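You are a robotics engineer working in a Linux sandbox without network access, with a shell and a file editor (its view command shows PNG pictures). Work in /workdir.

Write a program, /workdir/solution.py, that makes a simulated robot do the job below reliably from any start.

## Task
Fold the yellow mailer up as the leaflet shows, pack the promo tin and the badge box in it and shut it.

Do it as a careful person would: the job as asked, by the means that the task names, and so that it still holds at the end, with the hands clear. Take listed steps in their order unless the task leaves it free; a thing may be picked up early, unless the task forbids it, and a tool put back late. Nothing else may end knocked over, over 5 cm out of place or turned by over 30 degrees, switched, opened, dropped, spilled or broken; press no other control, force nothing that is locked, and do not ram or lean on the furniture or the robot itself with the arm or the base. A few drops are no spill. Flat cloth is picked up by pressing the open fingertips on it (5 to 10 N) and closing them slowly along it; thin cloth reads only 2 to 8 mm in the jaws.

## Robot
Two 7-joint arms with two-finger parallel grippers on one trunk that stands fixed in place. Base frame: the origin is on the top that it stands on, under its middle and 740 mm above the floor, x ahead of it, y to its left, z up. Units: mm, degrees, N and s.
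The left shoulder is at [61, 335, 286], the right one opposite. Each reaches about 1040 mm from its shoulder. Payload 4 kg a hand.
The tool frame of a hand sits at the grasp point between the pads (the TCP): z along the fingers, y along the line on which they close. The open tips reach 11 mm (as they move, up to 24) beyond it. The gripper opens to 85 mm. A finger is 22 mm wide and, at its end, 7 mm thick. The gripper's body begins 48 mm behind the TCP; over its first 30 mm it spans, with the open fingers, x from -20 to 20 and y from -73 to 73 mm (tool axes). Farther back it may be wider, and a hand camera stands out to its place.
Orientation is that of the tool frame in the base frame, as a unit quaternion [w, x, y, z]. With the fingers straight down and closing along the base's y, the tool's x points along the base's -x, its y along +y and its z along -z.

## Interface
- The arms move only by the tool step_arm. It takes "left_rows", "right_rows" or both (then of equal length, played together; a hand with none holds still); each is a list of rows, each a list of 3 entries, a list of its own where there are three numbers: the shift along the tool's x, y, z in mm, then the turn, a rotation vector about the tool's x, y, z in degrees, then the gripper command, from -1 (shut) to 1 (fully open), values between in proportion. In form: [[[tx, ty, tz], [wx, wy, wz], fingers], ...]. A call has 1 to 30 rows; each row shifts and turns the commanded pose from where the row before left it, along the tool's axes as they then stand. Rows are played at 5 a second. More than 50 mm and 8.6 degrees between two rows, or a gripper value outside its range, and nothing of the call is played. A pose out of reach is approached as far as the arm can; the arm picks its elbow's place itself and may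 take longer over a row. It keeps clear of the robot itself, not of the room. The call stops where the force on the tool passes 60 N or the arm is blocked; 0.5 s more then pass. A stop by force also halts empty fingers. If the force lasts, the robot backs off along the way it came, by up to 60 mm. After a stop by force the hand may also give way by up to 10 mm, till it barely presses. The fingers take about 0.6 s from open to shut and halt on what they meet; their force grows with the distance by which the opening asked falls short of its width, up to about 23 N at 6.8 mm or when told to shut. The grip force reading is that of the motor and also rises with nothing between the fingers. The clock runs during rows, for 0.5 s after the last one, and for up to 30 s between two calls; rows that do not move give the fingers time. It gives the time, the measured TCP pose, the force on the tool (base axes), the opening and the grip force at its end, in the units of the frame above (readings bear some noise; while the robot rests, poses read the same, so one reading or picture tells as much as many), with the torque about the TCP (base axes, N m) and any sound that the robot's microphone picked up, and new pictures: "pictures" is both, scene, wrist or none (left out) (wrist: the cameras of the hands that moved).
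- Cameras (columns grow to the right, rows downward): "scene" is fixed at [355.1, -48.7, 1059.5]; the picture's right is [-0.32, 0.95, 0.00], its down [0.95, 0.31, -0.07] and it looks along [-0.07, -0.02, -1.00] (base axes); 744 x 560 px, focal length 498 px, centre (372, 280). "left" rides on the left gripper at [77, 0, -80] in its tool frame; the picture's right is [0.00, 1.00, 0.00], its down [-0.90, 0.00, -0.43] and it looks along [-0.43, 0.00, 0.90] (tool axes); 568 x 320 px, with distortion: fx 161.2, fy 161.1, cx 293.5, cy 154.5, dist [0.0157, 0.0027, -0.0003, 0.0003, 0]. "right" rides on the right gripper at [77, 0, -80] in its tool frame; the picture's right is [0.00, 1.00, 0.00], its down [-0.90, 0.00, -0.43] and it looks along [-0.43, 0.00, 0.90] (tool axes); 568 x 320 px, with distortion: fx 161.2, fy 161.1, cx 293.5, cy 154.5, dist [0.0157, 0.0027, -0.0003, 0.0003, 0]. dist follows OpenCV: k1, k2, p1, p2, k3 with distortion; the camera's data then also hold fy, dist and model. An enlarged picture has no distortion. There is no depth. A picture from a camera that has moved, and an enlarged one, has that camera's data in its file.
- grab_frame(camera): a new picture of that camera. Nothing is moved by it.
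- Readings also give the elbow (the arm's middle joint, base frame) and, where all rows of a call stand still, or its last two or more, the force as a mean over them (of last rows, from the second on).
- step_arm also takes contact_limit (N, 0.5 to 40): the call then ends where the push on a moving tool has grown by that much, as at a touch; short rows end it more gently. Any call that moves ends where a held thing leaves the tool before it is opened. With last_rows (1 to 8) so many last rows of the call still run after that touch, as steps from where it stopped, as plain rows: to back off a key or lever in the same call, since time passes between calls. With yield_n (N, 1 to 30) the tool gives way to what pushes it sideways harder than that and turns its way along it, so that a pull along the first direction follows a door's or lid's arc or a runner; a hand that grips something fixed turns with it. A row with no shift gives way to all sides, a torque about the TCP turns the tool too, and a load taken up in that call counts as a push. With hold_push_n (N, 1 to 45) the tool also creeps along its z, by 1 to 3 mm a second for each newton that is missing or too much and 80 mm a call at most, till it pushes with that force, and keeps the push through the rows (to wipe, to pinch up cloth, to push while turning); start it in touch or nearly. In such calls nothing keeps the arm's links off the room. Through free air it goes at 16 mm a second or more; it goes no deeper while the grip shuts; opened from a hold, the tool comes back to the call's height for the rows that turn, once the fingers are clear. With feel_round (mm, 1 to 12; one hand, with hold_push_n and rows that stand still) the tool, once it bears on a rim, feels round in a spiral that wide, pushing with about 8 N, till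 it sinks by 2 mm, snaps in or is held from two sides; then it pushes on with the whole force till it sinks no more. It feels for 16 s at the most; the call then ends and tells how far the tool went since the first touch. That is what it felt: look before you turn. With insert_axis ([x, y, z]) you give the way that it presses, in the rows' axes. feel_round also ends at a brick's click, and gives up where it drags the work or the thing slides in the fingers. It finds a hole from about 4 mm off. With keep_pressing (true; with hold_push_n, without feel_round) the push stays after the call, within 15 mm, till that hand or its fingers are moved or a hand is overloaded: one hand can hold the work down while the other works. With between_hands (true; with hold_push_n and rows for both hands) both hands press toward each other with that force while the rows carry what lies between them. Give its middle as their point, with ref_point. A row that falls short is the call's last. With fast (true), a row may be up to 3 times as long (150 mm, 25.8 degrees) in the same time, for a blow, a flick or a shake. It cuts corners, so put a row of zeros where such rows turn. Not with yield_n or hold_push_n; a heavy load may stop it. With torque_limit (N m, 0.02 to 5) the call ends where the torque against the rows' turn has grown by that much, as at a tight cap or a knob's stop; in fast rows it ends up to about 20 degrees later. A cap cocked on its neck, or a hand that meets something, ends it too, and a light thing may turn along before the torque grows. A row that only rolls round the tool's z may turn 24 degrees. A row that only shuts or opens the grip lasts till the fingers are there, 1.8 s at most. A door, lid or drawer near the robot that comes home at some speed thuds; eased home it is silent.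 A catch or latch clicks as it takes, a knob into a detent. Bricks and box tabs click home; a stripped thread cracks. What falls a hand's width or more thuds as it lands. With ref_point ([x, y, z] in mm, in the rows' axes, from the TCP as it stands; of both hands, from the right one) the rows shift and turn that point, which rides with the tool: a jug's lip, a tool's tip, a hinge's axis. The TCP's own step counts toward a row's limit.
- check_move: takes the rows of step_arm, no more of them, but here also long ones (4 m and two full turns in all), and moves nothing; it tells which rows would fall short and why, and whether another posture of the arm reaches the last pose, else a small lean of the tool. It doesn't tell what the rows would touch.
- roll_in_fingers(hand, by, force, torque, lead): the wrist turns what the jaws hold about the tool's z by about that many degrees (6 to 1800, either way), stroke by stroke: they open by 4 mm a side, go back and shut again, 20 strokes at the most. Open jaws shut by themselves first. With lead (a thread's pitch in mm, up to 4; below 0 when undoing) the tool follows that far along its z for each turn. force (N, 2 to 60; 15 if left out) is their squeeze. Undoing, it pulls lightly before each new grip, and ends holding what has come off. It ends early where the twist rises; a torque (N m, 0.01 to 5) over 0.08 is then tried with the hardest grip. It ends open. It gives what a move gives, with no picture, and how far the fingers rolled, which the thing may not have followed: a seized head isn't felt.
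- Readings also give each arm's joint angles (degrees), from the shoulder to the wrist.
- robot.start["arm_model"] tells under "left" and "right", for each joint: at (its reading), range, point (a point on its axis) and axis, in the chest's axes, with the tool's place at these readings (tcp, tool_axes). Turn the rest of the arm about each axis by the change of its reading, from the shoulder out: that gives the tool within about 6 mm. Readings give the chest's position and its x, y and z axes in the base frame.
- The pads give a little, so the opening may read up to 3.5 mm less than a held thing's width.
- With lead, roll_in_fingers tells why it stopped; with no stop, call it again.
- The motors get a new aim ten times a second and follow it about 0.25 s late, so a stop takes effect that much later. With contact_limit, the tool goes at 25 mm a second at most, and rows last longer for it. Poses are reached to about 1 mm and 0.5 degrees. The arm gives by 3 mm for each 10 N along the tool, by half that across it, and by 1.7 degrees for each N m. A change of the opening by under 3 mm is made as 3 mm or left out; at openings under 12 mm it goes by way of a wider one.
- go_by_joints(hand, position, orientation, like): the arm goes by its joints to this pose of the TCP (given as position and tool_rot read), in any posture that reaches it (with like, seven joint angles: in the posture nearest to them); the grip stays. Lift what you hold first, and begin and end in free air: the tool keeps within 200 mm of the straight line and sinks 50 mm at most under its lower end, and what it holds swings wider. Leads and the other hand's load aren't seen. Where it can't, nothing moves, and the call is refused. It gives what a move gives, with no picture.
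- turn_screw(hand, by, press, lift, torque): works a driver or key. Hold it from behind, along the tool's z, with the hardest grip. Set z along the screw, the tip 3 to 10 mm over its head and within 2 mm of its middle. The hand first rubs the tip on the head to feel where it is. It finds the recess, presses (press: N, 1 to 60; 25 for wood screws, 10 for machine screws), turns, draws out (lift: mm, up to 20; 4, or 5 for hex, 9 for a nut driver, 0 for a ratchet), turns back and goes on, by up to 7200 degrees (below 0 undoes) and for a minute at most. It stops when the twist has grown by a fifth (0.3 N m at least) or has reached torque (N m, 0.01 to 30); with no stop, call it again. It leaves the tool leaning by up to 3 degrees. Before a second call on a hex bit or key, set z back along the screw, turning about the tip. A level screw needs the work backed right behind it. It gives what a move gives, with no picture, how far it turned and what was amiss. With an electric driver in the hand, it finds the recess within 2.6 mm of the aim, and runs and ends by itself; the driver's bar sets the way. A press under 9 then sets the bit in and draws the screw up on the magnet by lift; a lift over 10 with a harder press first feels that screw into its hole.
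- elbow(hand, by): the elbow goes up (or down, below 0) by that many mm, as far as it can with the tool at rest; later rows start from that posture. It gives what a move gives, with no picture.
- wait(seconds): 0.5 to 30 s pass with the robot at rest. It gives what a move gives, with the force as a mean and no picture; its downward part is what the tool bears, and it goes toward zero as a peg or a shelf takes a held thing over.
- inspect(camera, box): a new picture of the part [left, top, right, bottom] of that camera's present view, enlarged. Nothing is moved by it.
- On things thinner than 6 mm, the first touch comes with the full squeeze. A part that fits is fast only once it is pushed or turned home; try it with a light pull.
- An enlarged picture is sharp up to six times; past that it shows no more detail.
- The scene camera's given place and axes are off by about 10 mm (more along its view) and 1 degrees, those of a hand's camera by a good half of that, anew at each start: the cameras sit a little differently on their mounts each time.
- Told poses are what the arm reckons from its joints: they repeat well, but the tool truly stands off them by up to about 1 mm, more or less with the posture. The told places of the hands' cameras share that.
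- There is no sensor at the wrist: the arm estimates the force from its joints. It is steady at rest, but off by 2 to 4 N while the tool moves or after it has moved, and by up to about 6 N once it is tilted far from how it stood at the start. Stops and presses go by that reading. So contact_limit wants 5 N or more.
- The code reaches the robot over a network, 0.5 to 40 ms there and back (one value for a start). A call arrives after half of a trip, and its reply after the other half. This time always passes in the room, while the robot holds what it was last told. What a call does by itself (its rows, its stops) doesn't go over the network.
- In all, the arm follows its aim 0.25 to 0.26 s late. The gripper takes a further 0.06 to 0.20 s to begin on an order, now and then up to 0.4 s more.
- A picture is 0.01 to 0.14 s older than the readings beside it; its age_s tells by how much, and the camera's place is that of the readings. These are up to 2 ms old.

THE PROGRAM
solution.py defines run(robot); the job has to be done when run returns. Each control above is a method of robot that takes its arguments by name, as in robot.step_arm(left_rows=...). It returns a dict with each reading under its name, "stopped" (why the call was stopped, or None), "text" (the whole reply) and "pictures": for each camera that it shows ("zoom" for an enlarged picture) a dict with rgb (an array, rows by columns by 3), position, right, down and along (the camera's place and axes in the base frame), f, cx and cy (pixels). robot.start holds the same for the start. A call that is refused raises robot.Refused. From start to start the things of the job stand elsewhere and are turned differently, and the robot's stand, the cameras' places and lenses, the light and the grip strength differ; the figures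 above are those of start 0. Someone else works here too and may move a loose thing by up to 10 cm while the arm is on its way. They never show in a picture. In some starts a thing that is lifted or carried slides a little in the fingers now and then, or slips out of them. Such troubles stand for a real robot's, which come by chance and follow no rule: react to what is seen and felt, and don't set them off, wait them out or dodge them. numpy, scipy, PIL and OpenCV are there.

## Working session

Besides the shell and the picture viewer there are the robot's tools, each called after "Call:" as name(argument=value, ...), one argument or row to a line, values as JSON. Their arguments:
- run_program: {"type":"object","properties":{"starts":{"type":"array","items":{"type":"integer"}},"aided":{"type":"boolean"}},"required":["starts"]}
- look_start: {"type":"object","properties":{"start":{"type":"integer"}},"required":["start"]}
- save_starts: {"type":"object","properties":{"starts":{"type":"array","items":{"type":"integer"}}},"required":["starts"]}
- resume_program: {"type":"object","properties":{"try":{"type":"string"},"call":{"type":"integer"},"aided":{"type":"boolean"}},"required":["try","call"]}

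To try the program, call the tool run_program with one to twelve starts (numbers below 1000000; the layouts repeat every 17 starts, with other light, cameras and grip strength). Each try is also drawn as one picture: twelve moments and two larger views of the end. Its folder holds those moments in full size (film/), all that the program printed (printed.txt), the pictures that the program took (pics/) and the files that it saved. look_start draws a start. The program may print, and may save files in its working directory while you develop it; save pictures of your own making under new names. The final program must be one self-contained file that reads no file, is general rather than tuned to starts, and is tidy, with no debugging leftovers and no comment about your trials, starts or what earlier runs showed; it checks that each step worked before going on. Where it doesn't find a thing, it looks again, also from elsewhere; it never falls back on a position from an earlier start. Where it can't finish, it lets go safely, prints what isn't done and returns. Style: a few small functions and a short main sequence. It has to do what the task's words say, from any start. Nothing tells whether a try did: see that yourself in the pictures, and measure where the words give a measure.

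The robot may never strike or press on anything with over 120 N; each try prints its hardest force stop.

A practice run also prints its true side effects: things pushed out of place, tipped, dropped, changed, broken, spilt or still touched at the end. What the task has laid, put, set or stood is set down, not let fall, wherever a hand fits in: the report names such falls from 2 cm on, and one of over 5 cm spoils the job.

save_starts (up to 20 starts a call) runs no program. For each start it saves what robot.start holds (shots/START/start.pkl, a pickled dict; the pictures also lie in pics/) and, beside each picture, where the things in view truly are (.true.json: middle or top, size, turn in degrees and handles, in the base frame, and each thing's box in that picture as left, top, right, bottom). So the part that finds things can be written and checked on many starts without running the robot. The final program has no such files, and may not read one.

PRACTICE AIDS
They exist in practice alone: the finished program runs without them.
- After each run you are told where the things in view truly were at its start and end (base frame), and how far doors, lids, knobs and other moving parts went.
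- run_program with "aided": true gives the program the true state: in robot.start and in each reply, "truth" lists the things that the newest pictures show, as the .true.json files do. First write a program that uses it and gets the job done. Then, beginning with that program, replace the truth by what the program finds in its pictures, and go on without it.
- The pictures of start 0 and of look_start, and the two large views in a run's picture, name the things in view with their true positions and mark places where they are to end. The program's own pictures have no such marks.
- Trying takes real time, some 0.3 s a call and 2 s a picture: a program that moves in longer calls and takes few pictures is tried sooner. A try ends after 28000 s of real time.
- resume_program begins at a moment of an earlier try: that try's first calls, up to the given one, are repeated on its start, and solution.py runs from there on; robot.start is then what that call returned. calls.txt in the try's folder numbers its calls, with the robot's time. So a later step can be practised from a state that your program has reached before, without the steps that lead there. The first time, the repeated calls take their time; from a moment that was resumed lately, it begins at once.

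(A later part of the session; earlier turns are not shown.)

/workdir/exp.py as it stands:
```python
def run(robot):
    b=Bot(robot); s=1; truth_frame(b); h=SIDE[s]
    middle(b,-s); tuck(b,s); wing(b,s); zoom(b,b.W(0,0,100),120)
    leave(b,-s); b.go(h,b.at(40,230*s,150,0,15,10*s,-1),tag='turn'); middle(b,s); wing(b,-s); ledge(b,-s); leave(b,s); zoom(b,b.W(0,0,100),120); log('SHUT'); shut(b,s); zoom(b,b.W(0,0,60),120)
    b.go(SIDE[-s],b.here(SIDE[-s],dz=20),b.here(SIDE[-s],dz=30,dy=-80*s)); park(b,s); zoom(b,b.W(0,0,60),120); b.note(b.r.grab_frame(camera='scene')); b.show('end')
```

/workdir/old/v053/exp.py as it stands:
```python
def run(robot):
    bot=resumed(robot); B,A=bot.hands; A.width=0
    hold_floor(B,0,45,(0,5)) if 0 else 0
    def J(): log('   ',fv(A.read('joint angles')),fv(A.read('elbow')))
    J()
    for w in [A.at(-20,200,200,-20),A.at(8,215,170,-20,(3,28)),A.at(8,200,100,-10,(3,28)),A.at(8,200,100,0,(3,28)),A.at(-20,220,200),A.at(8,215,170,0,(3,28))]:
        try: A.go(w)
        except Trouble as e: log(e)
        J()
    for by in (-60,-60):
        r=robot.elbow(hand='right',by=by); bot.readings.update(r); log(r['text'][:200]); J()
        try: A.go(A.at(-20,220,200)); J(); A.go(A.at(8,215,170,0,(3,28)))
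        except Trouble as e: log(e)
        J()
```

```bash
cd /workdir && cat src/d_job.py && cat src/b_look.py
```

```text
# ---------------------------------------------------------------- the job

def insist(bot, act, check):
    """Act till the check is passed; after trouble both hands draw back first."""
    reason = 'it did not take'
    for bot.retries in range(5):
        try:
            act()
        except Trouble as trouble:
            reason = trouble
            let_go(bot)
        if check():
            return
    raise Trouble(reason)


def fold(hand, spot, motion, creases, least):
    """Work a motion while the other hand holds at `spot`, till the first of the creases stays at `least` degrees."""
    def act():
        hold(hand.bot.other(hand), spot)
        motion(hand)
        park(hand)

    def check():
        look(hand, creases)
        return hand.bot.mailer.shape[next(iter(creases))] >= least
    insist(hand.bot, act, check)


def survey(bot):
    """Find the things and the table's edge, and learn from the blank how the cameras truly sit."""
    views = []
    for hand in bot.hands:
        hand.home()
    for z in (240, 310):
        for hand in bot.hands:
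            views += overview(hand, z)
            park(hand)
        if find_anywhere(bot.mailer, views) > 0.15 and fit(bot.mailer, views, [hand.mount for hand in bot.hands]) > 0.6:
            break
        for hand in bot.hands:
            hand.mount[:] = 0
    else:
        raise Trouble('the mailer is nowhere to be seen')
    bot.first_sight = [(view, copy.deepcopy(bot.mailer)) for view in views]
    bot.table_end = table_edge(views[1::3])
    for hand, item in zip(bot.hands, bot.items):
        if find_anywhere(item, views) < 0.4:
            look_round(hand, item)


def fold_front_and_back(bot):
    """Fold the front wall, turn the blank by it till the lid hangs over the table's edge, and fold the back wall."""
    mailer, sense = bot.mailer, 1 if bot.mailer.pose[2] > 0 else -1
    other, hand = bot.hands[::sense]
    x_end = min(325, bot.table_end - 88)

    def turn_blank():
        release(other)
        other.go(other.at(330, 330 * other.sign, 250, -150 * other.sign, on=BASE))
        look(hand)
        drag(hand, plan_turn(mailer.pose, sense, x_end, bot.items))
        face_robot(True)
        for each in (hand, other):
            park(each)

    def face_robot(turned):
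        for each in bot.hands:
            each.side = -each.sign if turned else each.sign

    def is_turned():
        look(hand)
        face_robot(abs(off_heading(mailer.pose[2], 180)) < 12 and abs(mailer.pose[0] - x_end) < 30)
        return hand.side != hand.sign
    fold(hand, 'blank', fold_front_wall, {'front wall': 55}, 38)
    insist(bot, turn_blank, is_turned)
    fit(mailer, [each.view() for each in bot.hands], [each.mount for each in bot.hands], bot.first_sight)
    fold(bot.hands[1], 'front corner', fold_back_wall, {'back wall': 47}, 32)


def fold_ears(bot):
    for hand, spot in zip(bot.hands[::-1], ('front corner', 'between ears')):
        for end, ear in ((-1, 'back ear'), (1, 'front ear')):
            fold(hand, spot, lambda hand: fold_ear(hand, end), {(ear, hand.side): 85}, 60)


def raise_sides(bot):
    for hand, spot in zip(bot.hands, ('between ears', 'floor')):
        fold(hand, spot, raise_side, {('outer wall', hand.side): 48, ('inner wall', hand.side): 20}, 28)


def lock_side(hand, first):
    """Roll one side wall in. For the first, the other hand keeps the front and back walls upright."""
    bot, other = hand.bot, hand.bot.other(hand)
    outer, top, inner, *ears = [(panel, hand.side) for panel in
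                                ('outer wall', 'wall top', 'inner wall', 'front ear', 'back ear')]
    walls = [outer, top, inner] + ['front wall', 'back wall'] * first

    def act():
        hold(other, 'floor' if first else 'wall top')
        if first:
            brace_walls(hand, other)
            look(hand, {'back wall': 88, 'front wall': 88, 'lid': -1})
            if min(bot.mailer.shape['back wall'], bot.mailer.shape['front wall']) < 75:
                raise Trouble('the front and back walls do not stand up')
        clicks = bot.clicks + 2
        crease_top(hand)
        roll_side(hand)
        seat_tabs(hand, clicks)
        other.spot = None
        park(other)
        release(hand)

    def check():
        look(hand, dict.fromkeys(walls, 90))
        return min(bot.mailer.shape[outer], bot.mailer.shape[inner]) > 72
    insist(bot, act, check)
    bot.mailer.fix(walls + ears)


def lock_sides(bot):
    lock_side(bot.hands[1], True)
    lock_side(bot.hands[0], False)


def lies_in_tray(item, mailer, views):
    axes, origin = frame(mailer.pose)
    item.shape, item.loose = dict(height=3.0, pitch=0.0), set()
    guess = search(item, views, *(mailer.pose[:2, None] + np.arange(-70, 71, 5)), range(0, 180, 10))
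    return any(best_fit(item, [view], [guess]) > 0.45 and (abs((item.faces()[0] - origin) @ axes)[:, :2] < [61, 88]).all()
               for view in views)


def pack(bot, item):
    mailer = bot.mailer

    def act():
        hand = bot.hands[int(item.pose[1] < mailer.pose[1])]
        lean = pick(hand, item)
        for _ in range(3):
            if lean > STEEPEST:
                turn_outward(hand, lean)
                lean = pick(hand, item)
        carry(hand, lean)
        look(bot.other(hand))
        if lean > STEEPEST or not hand.load:
            raise Trouble(f'the {item.name} cannot be brought to the tray')
        put_in(hand, lean, grasp_offset(hand, lean))
        park(hand)

    def is_packed():
        hand = bot.hands[int(item.pose[1] < mailer.pose[1])]
        look(hand)
        hand.go(hand.at(20, 30, 130))
        views = [each.view() for each in bot.hands]
        park(hand)
        return lies_in_tray(copy.deepcopy(item), mailer, [*views, hand.view()])
    insist(bot, act, is_packed)


def fold_flaps(bot):
    left, right = bot.hands
    fold(right, 'between items', fold_tuck, {'tuck flap': 57}, 35)
    for hand in (right, left):
        fold(hand, 'between items', fold_wing, {('wing', hand.side): 92}, 70)


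def shut(bot):
    def act():
        hold(bot.hands[0], 'rim')
        lower_lid(bot.hands[1])
        park(bot.hands[1])
        release(bot.hands[0])

    def is_shut():
        look(bot.hands[1], {'lid': 90, 'tuck flap': 89})
        return bot.mailer.shape['lid'] > 80 and bot.mailer.shape['tuck flap'] > 70
    insist(bot, act, is_shut)


def run(robot):
    bot = Bot(robot)
    tin, box = bot.items
    steps = [('find the things', survey), ('fold the front and back walls', fold_front_and_back), ('fold the ears', fold_ears),
             ('raise the side walls', raise_sides), ('roll the side walls in', lock_sides),
             ('pack the promo tin', lambda bot: pack(bot, tin)), ('pack the badge box', lambda bot: pack(bot, box)),
             ('fold the tuck flap and the wings', fold_flaps), ('shut the lid', shut)]
    for done, (_, step) in enumerate(steps):
        try:
            step(bot)
        except (Trouble, robot.Refused) as trouble:
            let_go(bot)
            print(f'Stopped: {trouble}. Not done: ' + '; '.join(name for name, _ in steps[done:]) + '.')
            return
    print('The mailer is folded, packed and shut.')


# ---------------------------------------------------------------- looking and holding

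SPOTS = {  # where shut fingers hold the mailer down: their way there, heading, lean and force
    'blank': ([(-30, 15, 150), (-30, 15, 25), (-30, 15, 8)], 170, (0, 5), 42),
    'front corner': ([(33, 70, 150), (33, 70, 25), (33, 70, 8)], 0, (15, 0), 30),
    'between ears': ([(0, 62, 150), (0, 62, 25), (0, 62, 8)], 0, (0, 9), 28),
    'floor': ([(0, 45, 150), (0, 45, 25), (0, 45, 8)], 0, (0, 5), 28),
    'wall top': ([(6, 89, 110), (6, 89, 85), (6, 89, 72)], 0, (3, 0), 35),
    'between items': ([(70, 200, 130), (70, 0, 95), (38, 0, 78), (20, 0, 40), (16, 0, 26)], 0, (15, 10), 35),
    'rim': ([(5, 170, 122), (5, 120, 100), (5, 89, 92), (5, 89, 81)], -90, (0, 85), 25)}


def park(hand):
    """Up and out to the hand's own side, from where its camera sees the mailer."""
    place = hand.at(-20, 220, 200) if hand.side != hand.sign else hand.at(400, 300 * hand.sign, 250, on=BASE)
    hand.go(hand.up_to(170), place)
    swing, tilt = hand.read('joint angles')[:2]
    if abs(swing) > 110 or tilt < 0:  # the elbow has gone over the top
        hand.home()
        hand.go(place)


def release(hand):
    if hand.spot:
        (way, yaw, lean, _), hand.spot = SPOTS[hand.spot], None
        hand.go(hand.at(*way[-1], yaw, lean, rows=3), *[hand.at(*point, yaw, lean) for point in way[-2::-1]])
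        park(hand)


def hold(hand, spot):
    """Hold the mailer down with this hand alone, and see with the other one that it is still in its place."""
    if hand.spot != spot:
        bot, (way, yaw, lean, force) = hand.bot, SPOTS[spot]
        for each in bot.hands:
            release(each)
        hand.spot = spot
        hand.go(*[hand.at(*point, yaw, lean) for point in way[:-1]], hand.at(*way[-1], yaw, lean, rows=3))
        hand.press(force)
        if look(bot.other(hand)) > 12 or not hand.spot:
            raise Trouble('the mailer has moved')


def let_go(bot):
    """Set down what is carried and draw both hands back."""
    for hand in sorted(bot.hands, key=lambda hand: bool(hand.spot)):
        for _ in range(2):
            try:
                if hand.load:
                    put_back(hand)
                elif hand.spot:
                    release(hand)
                elif np.linalg.norm(hand.aim[:2] - bot.mailer.pose[:2]) < 200 or hand.aim[2] < 100:
                    opened = max(hand.width, hand.read('width') + 25)
                    hand.go(hand.by(width=min(85, opened), rows=4))
                    hand.go((hand.aim + [*(90 * shank(hand.aim[4:])), 0, 0, 0], hand.width, 1), step=12)
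                park(hand)
                break
            except Trouble:
                continue


def overview(hand, z):
    """Pictures of the whole table, with the camera turned three ways."""
    views = []
    for x, y, heading in ((260, 30, -90), (285, 0, 0), (250, 250, 90)):
        hand.go(hand.at(x, y * hand.sign - 40, z, heading * hand.sign, on=BASE))
        views.append(hand.view())
    return views


def find_anywhere(thing, views):
    """Search the whole table for a thing; returns how well it matches."""
    if thing.name == 'mailer':
        grids = [(range(100, 441, 20), range(-260, 261, 20), range(first, first + 60, 6)) for first in range(-180, 180, 60)]
    else:
        grids = [(range(-20, 461, 10), range(first, first + 310, 10), range(0, 180, 20)) for first in (-450, -150, 150)]
    return best_fit(thing, views, [search(thing, views, *grid) for grid in grids])


def follow(thing, views, headings):
    """Find a thing again at its last place, or else near it; False if it isn't there."""
    last, shape = thing.pose.copy(), dict(thing.shape)
    if fit(thing, views) > 0.7:
        return True
    thing.pose, thing.shape = last, dict(shape)
    near = search(thing, views, *(last[:2, None] + np.arange(-120, 121, 8)), last[2] + np.array(headings))
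    if best_fit(thing, views, [last, near]) > 0.5:
        return True
    thing.pose, thing.shape = last, shape
    return False


def follow_folds(mailer, views, expected, creases):
    """Find the mailer again, with the creases at any angle; False if it isn't there."""
    for _ in range(2):
        last, mailer.shape = mailer.pose, dict(expected)
        for crease in [*creases] * 2:
            sweep(mailer, views, crease)
        if not follow(mailer, views, range(-36, 37, 6)):
            return False
        if not creases or np.linalg.norm(mailer.pose - last) < 6:
            break
    return True


def look_round(hand, thing):
    """With both hands free, search for a thing from high above."""
    let_go(hand.bot)
    hand.go(hand.up_to(310))
    heading, share = thing.pose[2], find_anywhere(thing, overview(hand, 310))
    thing.pose[2] = heading + off_heading(thing.pose[2], heading)
    park(hand)
    if share < 0.4:
        raise Trouble(f'the {thing.name} is nowhere to be seen')


def look(hand, creases=None):
    """Measure the mailer anew, with the creases that should now have the given angles. Returns how far it has moved."""
    mailer, creases = hand.bot.mailer, creases or {}
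    last, expected = mailer.pose.copy(), {**mailer.shape, **creases, 'floor': 0}
    mailer.loose |= set(creases)
    for lost in (False, True):
        if lost:
            mailer.shape = dict(expected)
            look_round(hand, mailer)
        views = [hand.view()]
        for tipped in (0, 43):  # the lid's weight can tip it back; holding it down sets that right
            if follow_folds(mailer, views, {**expected, 'floor': tipped}, creases):
                return np.linalg.norm(mailer.pose[:2] - last[:2])
    raise Trouble('the mailer does not look as it should')


def look_at(hand, item):
    """Measure an item on the table anew. Returns how far it has moved."""
    last = item.pose.copy()
    item.shape, item.loose = dict(height=0.0, pitch=0.0), set()
    if not follow(item, [hand.view()], range(-90, 90, 10)):
        look_round(hand, item)
        return np.inf
    return np.linalg.norm(item.pose[:2] - last[:2]) + 0.5 * abs(off_heading(item.pose[2], last[2], 180))
```

```bash
cd /workdir && cat src/b_see.py src/b_plan.py
```

```text
# ---------------------------------------------------------------- things

def both_sides(*half):
    return [*half, *[(x, -y) for x, y in half[::-1]]]


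def blank_panels():
    """Each panel of the flat blank: its parent, its crease (outward direction, distance) and its outline."""
    panels = {
        'floor': (None, X, -59, both_sides((59, 93), (-59, 93))),
        'front wall': ('floor', X, 59, both_sides((110.5, 0), (113.7, 7.8), (121.5, 11), (121.5, 90), (59, 90))),
        'back wall': ('floor', -X, 59, both_sides((-59, 90), (-122, 90))),
        'lid': ('back wall', -X, 122, both_sides((-122, 82), (-238, 82))),
        'tuck flap': ('lid', -X, 238, both_sides((-238, 77), (-277, 77), (-290, 70), (-295.5, 58)))}
    ear = np.array([(61.4, 90), (119, 90), (119, 117), (105, 144), (61.4, 144)])
    for side in (1, -1):
        for name, parent, crease, outline in (
                ('front ear', 'front wall', 90, ear),
                ('back ear', 'back wall', 90, ear * [-1, 1]),
                ('wing', 'lid', 82, [(-124, 82), (-135, 106), (-150, 119), (-173, 135), (-210.5, 135), (-230.5, 82)]),
                ('outer wall', 'floor', 93, [(59, 93), (59, 156.3), (-59, 156.3), (-59, 93)]),
                ('wall top', ('outer wall', side), 156.3, [(54, 156.3), (54, 163), (-54, 163), (-54, 156.3)]),
                ('inner wall', ('wall top', side), 163, [
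                    (54, 163), (54, 223), (47, 226), (16, 226), (13, 223), (-13, 223), (-16, 226), (-47, 226), (-54, 223), (-54, 163)])):
            panels[name, side] = parent, side * Y, crease, np.multiply(outline, [1, side])
    return panels


class Mailer:
    name, colour = 'mailer', np.array([0, 1, -1])
    panels = blank_panels()

    def __init__(self):
        self.pose, self.shape = np.zeros(3), dict.fromkeys(self.panels, 0.0)
        self.loose = set()  # the creases that are bent and can still move

    def fix(self, creases):
        """Note that the creases are locked at a right angle."""
        self.shape.update(dict.fromkeys(creases, 90.0))
        self.loose -= set(creases)

    def faces(self, eye=None):
        """Each panel's face toward the eye, with the creases bent by the angles in `shape`."""
        axes, origin = frame(self.pose)
        frames, faces = {None: (axes, origin + 1.5 * Z)}, []
        for name, (parent, outward, crease, outline) in self.panels.items():
            axes, origin = frames[parent]
            bent = axes @ turn([outward[1], -outward[0], 0], self.shape[name]) if self.shape[name] else axes
            frames[name] = bent, origin + (axes - bent) @ (crease * outward)
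            face = outline @ bent[:, :2].T + frames[name][1]
            faces.append(face if eye is None else face + 1.5 * np.sign((eye - face[0]) @ bent[:, 2]) * bent[:, 2])
        return faces


class Item:
    """A box whose top, and its sides down to `depth`, have one colour."""

    def __init__(self, name, size, corner, colour, depth):
        self.name, self.size, self.corner, self.colour, self.depth = name, size, corner, np.array(colour), depth
        self.pose, self.shape, self.loose = np.zeros(3), dict(height=0.0, pitch=0.0), set()

    def faces(self, eye=None):
        axes, origin = frame(self.pose)
        axes = axes @ turn(Y, self.shape['pitch'])
        (x, y, z), cut = np.divide(self.size, 2), self.corner
        rim = np.array([(*point, z) for point in both_sides((x, y - cut), (x - cut, y), (cut - x, y), (-x, y - cut))])
        top = rim @ axes.T + origin + (z + self.shape['height']) * Z
        low = top - self.depth * axes[:, 2]
        return [top, *[np.array([top[k], top[k - 1], low[k - 1], low[k]]) for k in range(8)]]


def things_to_pack():
    return [Item('promo tin', (96, 46, 19), 4, (-1, 0, 1), 6), Item('badge box', (64, 50, 20), 0.5, (0.8, -1.2, 0.4), 20)]


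# ---------------------------------------------------------------- seeing

class View:
    """A picture of a hand's camera. `mount` is how far that camera truly sits off its told place (mm, degrees)."""

    def __init__(self, picture, mount, width):
        self.picture, self.mount = picture, mount
        self.eye, self.rgb = np.array(picture['position']), picture['rgb'].astype(np.float32)
        self.axes = np.array([picture['right'], picture['down'], picture['along']]).T
        rows, columns = np.indices(self.rgb.shape[:2])
        x, y = abs(columns - picture['cx']) / picture['f'] - width / 240, (rows - picture['cy']) / picture['f']
        fingers = (y > 0.03) & ((x > -0.03) | (y > 0.68)) & (x < np.interp(y, [0.03, 0.3, 0.36, 1.05], [0.15, 0.25, 0.55, 1.25]))
        self.clear = np.float32(~fingers)

    def hide(self, rings):
        """Leave out what lies behind a body that is given as a row of rings."""
        for pair in zip(rings, rings[1:]):
            cv2.fillConvexPoly(self.clear, cv2.convexHull(np.int32(self.project(np.vstack(pair)))), 0)

    def project(self, points):
        seen = ((points - self.eye) @ self.axes - self.mount[:3]) @ turn(self.mount[3:])
        x, y = np.moveaxis(np.clip(seen[..., :2] / np.maximum(seen[..., 2:], 5), -4, 4), -1, 0)
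        k1, k2, p1, p2, k3 = self.picture['dist']
        r2 = x * x + y * y
        radial = 1 + np.minimum(r2, 5) * (k1 + np.minimum(r2, 5) * (k2 + np.minimum(r2, 5) * k3))
        u, v = x * radial + 2 * p1 * x * y + p2 * (r2 + 2 * x * x), y * radial + p1 * (r2 + 2 * y * y) + 2 * p2 * x * y
        return np.stack([self.picture['cx'] + self.picture['f'] * u, self.picture['cy'] + self.picture['fy'] * v], -1)

    @staticmethod
    def sample(image, pixels):
        return cv2.remap(image, pixels.astype(np.float32) - 0.5, None, cv2.INTER_LINEAR)

    def evidence(self, thing):
        """For each pixel: above 0 where it has the thing's colour, below where not; weak where it is dark or hidden."""
        coloured = np.clip((tint(self.rgb, thing) - 0.13) / 0.05, -0.7 * self.clear, 1)
        return np.float32(coloured * np.clip((self.rgb.max(2) - 40) / 110, 0.3, 1))

    def silhouette(self, thing):
        mask = np.zeros(self.rgb.shape[:2], np.float32)
        for face in thing.faces(self.eye):
            cv2.fillPoly(mask, [np.int32(8 * self.project(face) - 4)], 1, shift=3)
        return mask

    def edges(self, thing, reach):
        """Match the thing's outline to the picture's colour edges within `reach` pixels.

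        Returns a function that gives the matches' misses for the thing's state at the time, and the number of places tried.
        """
        faces = thing.faces(self.eye)
        corners, firsts = np.vstack(faces), np.cumsum([0, *map(len, faces)])
        sides = np.array([(first + k, first + (k + 1) % len(face)) for first, face in zip(firsts, faces) for k in range(len(face))])
        counts = (np.linalg.norm(np.diff(corners[sides], axis=1)[:, 0], axis=1) // 5).astype(int)
        ends, share = np.repeat(sides, counts, 0), np.concatenate([(np.arange(n) + 0.5) / max(n, 1) for n in counts])[:, None]

        def place(corners, share):
            return self.project(corners[ends[:, 0]] * (1 - share) + corners[ends[:, 1]] * share)
        pixels = place(corners, share)
        normals = (place(corners, share + 0.01) - pixels)[:, ::-1] * [1, -1]
        normals /= np.linalg.norm(normals, axis=1)[:, None] + 1e-9
        across = self.sample(self.silhouette(thing), pixels[:, None] + np.array([-2.5, 2.5, 5, -5])[:, None] * normals[:, None])
        normals *= np.sign(across[:, :1] - across[:, 1:2])
        offsets = np.arange(-reach - 3, reach + 3.1, 0.5)
        lines = pixels[:, None] + offsets[:, None] * normals[:, None]
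        outline = (abs(across[:, 0] - across[:, 1]) > 0.9) & (across[:, 2:].min(1) < 0.1)
        outline &= self.sample(self.clear, lines).min(1) > 0.9
        colours = self.sample(self.rgb, lines)
        hue = np.clip(tint(colours, thing), 0.05, 0.22)
        drop = hue[:, 3:-9] - hue[:, 9:-3] - 0.03 * abs(offsets[6:-6]) / reach
        best = drop.argmax(1)
        found = outline & (drop.max(1) > 0.06)
        level = np.take_along_axis(colours @ thing.colour, best[:, None] + np.arange(13), 1)
        level = (level - level[:, -1:]) / np.maximum(level[:, :1] - level[:, -1:], 1)
        target = pixels + (offsets[best] + np.clip(level, 0, 1).sum(1) / 2 - 0.25)[:, None] * normals

        def misses():
            return ((place(np.vstack(thing.faces(self.eye)), share) - target) * normals).sum(1)[found]
        return misses, outline.sum()


def tint(rgb, thing):
    return rgb @ thing.colour / (rgb.sum(-1) + 25)


def search(thing, views, xs, ys, headings):
    """The pose, out of a grid, at which the thing's faces have the most of its colour."""
    axes, origin = frame(thing.pose)
    triangles = np.array([(face.mean(0), face[k - 1], face[k]) for face in thing.faces() for k in range(len(face))])
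    areas = np.linalg.norm(np.cross(*np.diff(triangles, axis=1).swapaxes(0, 1)), axis=1)
    rng = np.random.default_rng(0)
    points = (rng.dirichlet([1, 1, 1], (250, 1)) @ rng.choice(triangles, 250, p=areas / areas.sum()) - origin)[:, 0] @ axes
    grid = np.array([(x, y, 0) for x in xs for y in ys])
    images = [np.dstack([cv2.GaussianBlur(view.evidence(thing), (0, 0), 2), view.clear]) for view in views]

    def score(heading):
        placed = grid[:, None] + points @ turn(Z, heading).T
        total = sum(view.sample(image, view.project(placed)) for view, image in zip(views, images))
        return (total[..., 0] / np.maximum(total[..., 1], 1)).mean(1)
    scores = np.array([score(heading) for heading in headings])
    heading, cell = np.unravel_index(scores.argmax(), scores.shape)
    return np.array([*grid[cell, :2], headings[heading]], float)


def sweep(mailer, views, panel):
    """Set a crease to the angle that explains the pictures best; it keeps the expected angle where they don't tell."""
    expected, evidence = mailer.shape[panel], [view.evidence(mailer) for view in views]

    def score(angle):
        mailer.shape[panel] = angle
        return sum((view.silhouette(mailer) * image).sum() for view, image in zip(views, evidence)) - 2 * abs(angle - expected)
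    mailer.shape[panel] = max([expected, *range(0, 121, 4)], key=score)


def fit(thing, views, mounts=(), earlier=()):
    """Adjust the thing's pose, the loose parts of its shape and the mounts till its outline lies on the pictures' edges.

    `earlier` holds pairs of a view and the thing as it stood then. Returns the share of the outline that fits.
    """
    free = sorted(thing.loose, key=str)

    def load(values):
        thing.pose = values[:3].copy()
        thing.shape.update(zip(free, values[3:]))
        for mount, new in zip(mounts, values[3 + len(free):].reshape(-1, 6)):
            mount[:] = new
        return np.concatenate([misses() for misses, _ in matches])
    values = np.concatenate([thing.pose, [thing.shape[name] for name in free], *mounts])
    prior, spread = values.copy(), np.array([30, 30, 10] + [6] * len(free) + [4, 4, 6, 0.4, 0.4, 0.4] * len(mounts))
    for reach in (12, 8, 5, 3, 3):
        matches = [view.edges(thing, reach) for view in views] + [view.edges(then, reach) for view, then in earlier]
        misses = load(values)
        slopes = np.array([load(values + 0.1 * nudge) - misses for nudge in np.eye(len(values))]).T / 0.1
        change = np.zeros(len(values))
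        for _ in range(8):
            weighted = slopes.T / (1 + ((misses + slopes @ change) / (reach / 4)) ** 2)
            change = np.linalg.solve(weighted @ slopes + np.diag(spread ** -2.0), (prior - values) / spread ** 2 - weighted @ misses)
        values += change
        misses = load(values)
    return (abs(misses) < 1.5).sum() / max(sum(tried for _, tried in matches), 25)


def best_fit(thing, views, guesses):
    """Fit the thing from each guess of its pose and keep the result that matches best."""
    shape, results = dict(thing.shape), []
    for thing.pose in guesses:
        thing.shape = dict(shape)
        results.append((fit(thing, views), thing.pose, thing.shape))
    share, thing.pose, thing.shape = max(results, key=lambda result: result[0])
    return share


def table_edge(views):
    """How far ahead the table ends."""
    places = np.arange(280, 600)
    points = np.array([[(x, y, 0) for y in range(-380, 381, 10)] for x in places])
    colours = np.hstack([view.sample(view.rgb, view.project(points)) for view in views])
    seen = np.hstack([view.sample(view.clear, view.project(points)) for view in views]) > 0.99
    change = np.linalg.norm(colours[6:] - colours[:-6], axis=2) * seen[6:] * seen[:-6]
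    return places[3 + np.median(change, axis=1).argmax()]


BLANK = np.array([(62, 143), (56, 93), (56, 226), (-56, 226), (-56, 93), (-61, 143), (-120, 143), (-175, 135), (-210, 135), (-238, 80), (-297, 77)])


def plan_turn(start, sense, x_end, items):
    """Poses that turn the blank to face the robot and keep it as clear of the items and the arms' feet as can be."""
    outline = np.vstack([BLANK, BLANK[::-1] * [1, -1]])
    finger_room = [np.array([(-14, -272), (14, -272), (14, 272), (-14, 272)]),
                   np.array([(105, -190), (140, -190), (140, 190), (105, 190)])]
    discs = [(61, 335, 50), (61, -335, 50)]
    for item in items:
        axes, origin = frame(item.pose)
        discs += [(*(origin + k * (item.size[0] - item.size[1]) / 2 * axes[:, 0])[:2], 0.62 * item.size[1]) for k in (-1, 0, 1)]
    discs = np.array(discs)
    grid = np.array([(x, y) for x in np.arange(x_end, min(start[0], x_end) - 30, -10) for y in range(-200, 121, 10)])

    def crowding(polygons, headings):
        free = np.ones((800, 800), np.uint8)
        for polygon in polygons:
            cv2.fillPoly(free, [np.int32(polygon + 400)], 0)
        room = cv2.distanceTransform(free, cv2.DIST_L2, 5) - cv2.distanceTransform(1 - free, cv2.DIST_L2, 5)
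        for heading in headings:
            cells = np.clip((discs[:, :2] - grid[:, None]) @ turn(Z, heading)[:2, :2] + 400, 0, 799).astype(int)
            yield (np.maximum(0, 20 + discs[:, 2] - room[cells[..., 1], cells[..., 0]]) ** 2).sum(1)
    headings = np.linspace(start[2], 180 * sense, 37)[1:]
    travel = ((grid[:, None] - grid) ** 2).sum(2) / 4
    cost, parents = ((grid - start[:2]) ** 2).sum(1) / 4, []
    for crowd in crowding([outline], headings[:-1]):
        options = (cost + crowd)[:, None] + travel
        parents.append(options.argmin(0))
        cost = options.min(0)
    cost += 10 * next(crowding([outline, *finger_room], headings[-1:])) + 1e5 * (x_end - grid[:, 0]) + 0.2 * grid[:, 1] ** 2
    cells = [cost.argmin()]
    for parent in parents[::-1]:
        cells.insert(0, parent[cells[0]])
    return np.column_stack([grid[cells], headings])
```

```bash
cd /workdir && cat src/z_dev.py src/exp.py; cat last.sh iss.sh; ls runs | tail -20; cat runs/056*/printed.txt | cut -c1-220 | head -90
```

```text
# ---- dev
import sys,pickle,json
LOG=open('log.txt','w'); T={}; SEEN=set(); SHOTS=[]
def log(*a): print(*a,file=LOG,flush=True)
def note(r):
    if 'truth' not in r: return
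    SEEN.clear()
    for t in r.get('truth',[]):
        n=t['name'].replace('yellow mailer ','')
        if n in T and n in('yellow mailer','promo tin','badge box') and np.linalg.norm(np.subtract(t['centre'],T[n]['centre']))>12 and abs(t['centre'][2]-T[n]['centre'][2])<3 and t['centre'][2]<15: log('   JUMP',n,T[n]['centre'],T[n]['yaw'],'->',t['centre'],t['yaw'])
        T[n]=t; SEEN.add(n)
fv=lambda v:'['+' '.join(f'{x:.1f}' for x in v)+']'
SHOWN={}
def angles(bot,everything=False):
    ab=lambda n:''.join(w[0] for w in n.split()) if ' ' in n else n
    o=[]
    for n in sorted(SEEN):
        if 'now' in T[n] and (abs(T[n]['now']-SHOWN.get(n,0))>2.5 or everything and abs(T[n]['now'])>2): SHOWN[n]=T[n]['now']; o.append(f"{ab(n)}={T[n]['now']:.0f}")
    if 'yellow mailer' in SEEN:
        m=T['yellow mailer']; A,c=frame(bot.mailer.pose); d=A.T@(np.array(m['centre'])-c); da=(m['yaw']-90-bot.mailer.pose[2]+90)%180-90
        if np.hypot(*d[:2])>1.5 or abs(da)>1 or m['tilt']: o.append(f"M[{d[0]:.0f},{d[1]:.0f},{d[2]:.0f}|{da:.0f}|{m['tilt']}]")
    return ' '.join(o)
def caller():
    f=sys._getframe(2); names=[]
    while f.f_code.co_name in('play','go','bear','press','wrapped','catch_edge','<lambda>'): names.append(f.f_code.co_name); f=f.f_back
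    return f"{f.f_code.co_name}+{f.f_lineno-f.f_code.co_firstlineno}",names
def line(tag,h,extra=''):
    J=h.read('joint angles'); bot=h.bot; A,c=h.axes(); o=bot.other(h); fo=o.axes()[0].T@o.read('wrist_force')
    log(f"#{CALLS[0]}",tag,f"{h.name[0].upper()}{fv(A.T@(h.measured()[:3]-c))} F{fv(A.T@h.read('wrist_force'))}"+(f" w{h.read('width')}" if h.read('width')>.5 else ''),f"({fo[2]:.0f})" if np.linalg.norm(fo)>5 else '',extra,angles(bot),"J"+str(J.round().astype(int).tolist()) if abs(J[6])>165 or abs(J[0])>90 or J[1]<3 or abs(J[2])>150 or abs(J[4])>150 or abs(J[5])>113 or h.read('elbow')[2]<130 else '')
CALLS=[0]
class Spy:
    def __init__(s,r): s.r=r; s.start=r.start; s.Refused=r.Refused; note(r.start)
    def __getattr__(s,n):
        def f(**k):
            r=getattr(s.r,n)(**k); CALLS[0]+=1; note(r)
            extra=[l for l in r['text'].split('\n') if l.strip() and not l.startswith(('stops so far','t:','left_','right_','chest','truth','stopped in')) and 'joints allow' not in l and 'picture' not in l]
            if n in('step_arm','go_by_joints','elbow') and (extra or r['stopped']): log('   !',f"t{r['t']}",(r['stopped'] or '')[:120],' | '.join(extra)[:300])
            return r
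        return f
def wrap(name):
    orig=getattr(Hand,name)
    def wrapped(h,*a,**k):
        tag,via=caller()
        try: r=orig(h,*a,**k)
        except Trouble as e:
            if 'bear' not in via: line(tag,h,'TROUBLE')
            raise
        if 'bear' not in via: line(tag,h,'' if name=='go' else f'bear {r}')
        return r
    setattr(Hand,name,wrapped)
wrap('go'); wrap('bear')
def true_pose(name): return np.array([*T[name]['centre'][:2],T[name]['yaw']-90.])
def tname(k): return k if isinstance(k,str) else ('right ' if k[1]>0 else 'left ')+k[0].replace('wing','lid wing')
def ab(n): return ''.join(w[0] for w in n.split()) if ' ' in n else n
_view=Hand.view
def view(hand):
    v=_view(hand); bot=hand.bot; p=v.picture; f=sys._getframe(1)
    while f.f_code.co_name.startswith('<'): f=f.f_back
    SHOTS.append(dict(tag=f.f_code.co_name,hand=hand.name,pic={**p,'rgb':cv2.imencode('.png',p['rgb'])[1].tobytes()},truth=dict(T),seen=set(SEEN),call=CALLS[0],width=hand.read('width'),mount=hand.mount.copy(),bulk=bot.other(hand).bulk(),
        state=[(t.pose.copy(),dict(t.shape),set(t.loose)) for t in (bot.mailer,*bot.items)]))
    pickle.dump(SHOTS[-1],open(f'shot{len(SHOTS)-1:03d}.pkl','wb'))
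    return v
Hand.view=view
_fit=fit
def fit(thing,views,*a):
    q=_fit(thing,views,*a); n='yellow mailer' if thing.name=='mailer' else thing.name; o=''
    if sys._getframe(1).f_code.co_name=='grasp_offset': o='inhand'+fv(thing.pose)
    elif n in SEEN:
        d=thing.pose-true_pose(n); d[2]=off_heading(d[2],0,360 if thing.name=='mailer' else 180); o='err'+fv(d)
    else: o='at'+fv(thing.pose)
    for k in sorted(thing.loose,key=str):
        t=T.get(tname(k),{}).get('now'); o+=f" {ab(tname(k))}{thing.shape[k]:.0f}"+(f"/{t:.0f}" if t is not None and tname(k) in SEEN and abs(t-thing.shape[k])>5 else '')
    if q>.2 or len(views)<3: log(f'== #{CALLS[0]} shot{len(SHOTS)-1} {thing.name} q{q:.2f}',o)
    return q
_let_go=let_go
def let_go(bot):
    log('LET GO',repr(sys.exc_info()[1])); _let_go(bot)
_insist=insist
def insist(bot,act,check):
    log('CHECKPOINT',CALLS[0],sys._getframe(1).f_code.co_name)
    pickle.dump(dict(things=[(t.pose,t.shape,t.loose) for t in (bot.mailer,*bot.items)],hands=[(h.side,h.mount,h.spot,h.aim,h.width) for h in bot.hands],edge=bot.table_end),open(f'state{CALLS[0]}.pkl','wb'))
    def checked():
        r=check()
        if not r: log('CHECK FAILED')
        return r
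    _insist(bot,act,checked)
def resumed(robot,path):
    import base64
    bot=Bot(Spy(robot)); S=pickle.loads(base64.b64decode(path)); bot.table_end=S['edge']
    for t,st in zip((bot.mailer,*bot.items),S['things']): t.pose,t.shape,t.loose=st
    for h,st in zip(bot.hands,S['hands']): h.side,h.mount,h.spot,h.aim,h.width=st; h.told=h.aim
    return bot
def zoom(bot,P,half=62,cam='scene'):
    p=bot.robot.grab_frame(camera=cam)['pictures'][cam]; A,c=frame(bot.mailer.pose); d=c+A@P-p['position']; z=d@p['along']
    u,v=p['cx']+p['f']*(d@p['right'])/z,p['cy']+p['f']*(d@p['down'])/z; h,w=p['rgb'].shape[:2]
    u=min(max(u,half),w-half); hh=half*h/w; v=min(max(v,hh),h-hh)
    bot.robot.inspect(camera=cam,box=[int(u-half),int(v-hh),int(u+half),int(v+hh)])
def exact(*names): return ' '.join(f"{T[n]['now']:.1f}" if n in SEEN else "-" for n in names)
_run=run
def run(robot): _run(Spy(robot))
def run(robot):
    bot=resumed(robot,S); L,R=bot.hands
    hold(L,'rim')
    _play=Bot.play
    def play(self,hand,track):
        if hand is R and hand.aim[2]<140 and abs(hand.local(hand.aim[:3])[1])<10:
            n=0
            while n<len(track):
                part=track[n:n+3]; d=_play(self,hand,part); n+=d
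                st=hand.measured(); ax=tool_axes(st); w=hand.read('width')
                log('   rows',n,'w%.1f/%.1f'%(w,hand.width),'grip',hand.read('finger_force'),'back',fv(hand.local(st[:3]+ax@(finger_corner(w,-hand.side)-TIP*Z))[::2]),'front',fv(hand.local(st[:3]+ax@(finger_corner(w,hand.side)-TIP*Z))[::2]),'F',fv(hand.axes()[0].T@hand.read('wrist_force')),exact('lid','tuck flap','back wall','front wall'))
                if d<len(part): break
            return n
        return _play(self,hand,track)
    Bot.play=play
    lower_lid(R)
    Bot.play=_play
    park(R); release(L)
    R.go(R.at(-20,220,70,0,(0,30))); look(R,{'lid':90,'tuck flap':89}); park(R)
cat $(ls -d runs/* | tail -1)/log.txt | cut -c1-${1:-220}
# sh iss.sh NNN : issues in each try of a run
for d in runs/$1_*; do echo "### $d $(tail -1 $d/calls.txt) | $(cat $d/printed.txt | tail -1 | cut -c1-150)"; grep -E "LET GO|CHECK FAILED|  ! |TROUBLE|J\[|JUMP (promo|badge)" $d/log.txt | grep -v "heard: click, click *$\|fold_back_wall.*J\[\|hold+.*J\[\|fold_tuck.*J\[" | cut -c1-${2:-190} | head -${3:-14}; python3 - $d <<'P'
import sys,re
L=open(sys.argv[1]+'/log.txt').read().split('\n'); best={}
for l in L:
    m=re.match(r'== #(\d+) shot(\d+) (.*?) q([\d.]+) (?:err\[(.*?)\])?',l)
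    if m:
        k=(int(m[2]),m[3]); q=float(m[4])
        if k not in best or q>best[k][0]: best[k]=(q,m[5])
print('  weak:',[(k[0],k[1][:5],q,e) for k,(q,e) in best.items() if q<.66 or e and (max(abs(float(v)) for v in e.split()[:2])>3.5)])
F=[(max(abs(float(v)) for v in m[1].split()),l.split()[1]) for l in L if (m:=re.search(r' F\[(.*?)\]',l))]
print('  maxF',sorted(F)[-2:])
P
done
050_start28
050_start30
051_start28
052_start21
052_start23
052_start28
052_start32
053_start23
053_start25
054_start23
054_start28
054_start32
054_start4
055_start34
055_start35
055_start36
055_start39
055_start41
055_start43
056_start43
```

```bash
cd /workdir && cat runs/056_start43/log.txt | cut -c1-200
```

```text
#1 release+3 R[72.1 198.9 135.6] F[0.8 -0.2 -0.4]   lbe=90 liw=86 llw=91 low=90 lwt=93 rbe=90 rfe=90 riw=87 rlw=93 row=90 rwt=92 tf=54 
#2 park+3 R[-20.4 218.1 202.8] F[0.0 -1.4 -0.5]   lfe=90 
#3 hold+7 L[4.5 88.3 77.4] F[-2.7 0.4 -1.9]   bw=89 fw=90 J[-54, 113, -59, 133, -24, 0, 151]
#7 hold+8 L[4.9 88.7 76.6] F[-4.5 0.6 21.2]  bear True  J[-55, 114, -58, 131, -22, 3, 152]
== #8 shot0 mailer q0.89 err[-0.4 -0.6 0.5] llw94 rlw95 lid-3 tf42/54
#10 lower_lid+13 R[-29.7 -1.4 152.4] F[0.1 1.4 1.4] w85.1 (21)   
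#11 lower_lid+14 R[54.7 -1.7 137.5] F[-1.8 -0.4 5.5] w85.1 (21)  lid=45 
   rows 3 w66.4/66.1 grip 0.6 back [10.1 129.6] front [72.3 153.0] F [-1.0 -0.9 2.1] 45.5 53.4 91.2 90.2
   rows 6 w70.0/69.3 grip 1.0 back [4.4 125.3] front [73.2 138.1] F [-1.6 1.1 0.9] 44.8 53.3 91.2 90.2
   rows 9 w70.0/69.4 grip 1.0 back [0.3 119.8] front [70.0 126.6] F [0.4 -0.6 3.7] 45.7 64.1 91.2 90.2
   rows 12 w66.4/67.2 grip 1.0 back [-5.2 112.6] front [61.1 114.6] F [1.4 1.0 4.4] 46.8 80.4 91.2 90.2
   rows 15 w66.4/65.2 grip 1.1 back [-12.8 105.3] front [53.6 104.3] F [2.7 1.8 2.1] 47.9 96.2 91.2 90.2
   rows 18 w59.9/59.6 grip 1.8 back [-9.9 102.9] front [49.5 95.2] F [1.0 0.6 3.6] 50.6 105.8 91.2 90.2
   rows 21 w55.6/59.2 grip 9.3 back [-5.3 96.6] front [48.6 82.7] F [-2.3 1.0 3.0] 57.6 111.2 91.2 90.2
   rows 24 w59.9/58.1 grip 4.5 back [-4.2 94.3] front [53.7 78.9] F [0.4 1.3 5.9] 60.2 104.7 91.2 90.1
   ! t757.0 stopped in row 3 (right hand): the held thing left the tool; the commanded pose is now the measured one 
   rows 26 w58.9/57.9 grip 2.7 back [-3.5 94.7] front [54.4 83.8] F [-0.1 1.1 3.9] 60.3 101.4 91.2 89.2
   rows 3 w62.8/57.9 grip 12.2 back [-6.8 94.3] front [54.8 81.8] F [4.6 1.9 23.1] 61.2 101.0 90.4 90.1
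#21 lower_lid+15 R[22.8 -1.8 82.2] F[4.6 1.9 23.1] w62.8 (16)  lid=61 tf=101 
   rows 3 w75.6/75.0 grip 1.6 back [-1.6 83.1] front [73.9 79.7] F [-3.3 2.0 3.2] 70.9 60.2 - 90.0
   rows 6 w75.6/75.0 grip 1.3 back [11.2 79.0] front [86.8 79.4] F [-2.1 0.5 2.8] 77.7 58.6 - 90.0
   rows 9 w75.6/75.0 grip 0.9 back [22.6 73.5] front [98.2 73.9] F [-3.2 0.8 1.3] 83.2 58.4 - 90.0
   rows 12 w76.9/75.0 grip 3.9 back [23.8 69.4] front [100.7 69.2] F [-0.7 2.0 10.1] 86.1 47.5 - 90.2
#25 lower_lid+18 R[62.3 0.0 59.2] F[-0.7 2.0 10.1] w76.9 (16)  lid=86 tf=48 
   rows 2 w77.2/75.0 grip 4.4 back [22.8 68.7] front [100.0 68.1] F [-1.8 3.1 13.7] 86.3 45.5 - 90.3
   rows 2 w77.6/75.0 grip 4.9 back [22.3 68.4] front [99.9 67.7] F [-2.5 2.6 13.7] 86.4 44.6 - 90.4
   rows 2 w77.9/75.0 grip 5.9 back [22.2 68.1] front [100.1 67.4] F [-2.9 2.7 14.6] 86.4 44.1 - 90.5
   rows 2 w77.9/75.0 grip 5.8 back [21.8 67.8] front [99.7 66.7] F [-2.9 1.6 13.9] 86.6 43.3 - 90.6
   rows 2 w78.5/75.0 grip 7.1 back [21.5 67.7] front [100.0 66.5] F [-3.1 1.1 15.1] 86.6 43.3 - 90.7
   rows 2 w78.5/75.0 grip 7.1 back [21.2 67.5] front [99.7 66.3] F [-3.8 2.0 14.7] 86.7 43.3 - 90.9
   rows 2 w78.5/75.0 grip 7.0 back [21.1 67.4] front [99.6 66.2] F [-4.0 2.0 14.7] 86.7 43.3 - 91.0
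   rows 2 w78.8/75.0 grip 8.3 back [20.4 66.9] front [99.2 65.5] F [-3.5 3.0 14.1] 86.8 43.2 - 91.1
   rows 2 w79.2/75.0 grip 8.2 back [19.9 66.6] front [99.1 65.0] F [-3.6 4.1 15.2] 86.9 42.9 - 91.2
#34 lower_lid+19 R[59.3 -0.8 54.9] F[-3.6 4.1 15.2] w79.2 (16) bear True tf=43 
   rows 3 w76.9/75.0 grip 3.4 back [23.8 68.0] front [100.7 67.4] F [-0.8 -0.6 6.9] 86.9 42.1 - 91.2
   rows 5 w76.0/75.0 grip 1.7 back [24.7 68.7] front [100.7 69.1] F [-1.5 0.7 4.0] 86.6 45.9 - 91.1
#36 lower_lid+20 R[62.8 0.3 59.1] F[-1.5 0.7 4.0] w76.0 (16)  tf=46 
   rows 3 w75.2/75.0 grip 0.2 back [25.8 135.8] front [101.0 136.2] F [-1.0 0.7 -2.2] 54.2 46.2 91.2 91.0
   rows 4 w75.2/75.0 grip 0.0 back [25.6 159.1] front [100.8 159.5] F [0.1 -0.2 -3.0] 54.2 46.2 91.2 90.9
#38 lower_lid+21 R[63.3 0.2 149.8] F[0.1 -0.2 -3.0] w75.2 (16)  lid=54 
#40 park+3 R[-20.4 220.2 197.0] F[0.1 0.7 1.7] (16)   J[-34, 13, -47, 114, 10, 60, 166]
#41 release+3 L[5.2 169.2 121.7] F[-2.2 0.2 -2.5]    
#42 park+3 L[-20.5 219.3 199.9] F[-0.7 -0.5 -0.4]    
#43 run+18 R[-20.2 220.1 66.9] F[0.9 0.3 0.9]    J[-64, 51, -61, 123, 22, 39, 175]
== #44 shot1 mailer q0.71 err[-0.2 0.3 -1.2] llw96/91 rlw95 lid56 tf46
#45 park+3 R[-21.3 220.2 197.4] F[-0.5 0.8 -1.1]   M[-0,0,2|1|0] 
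```

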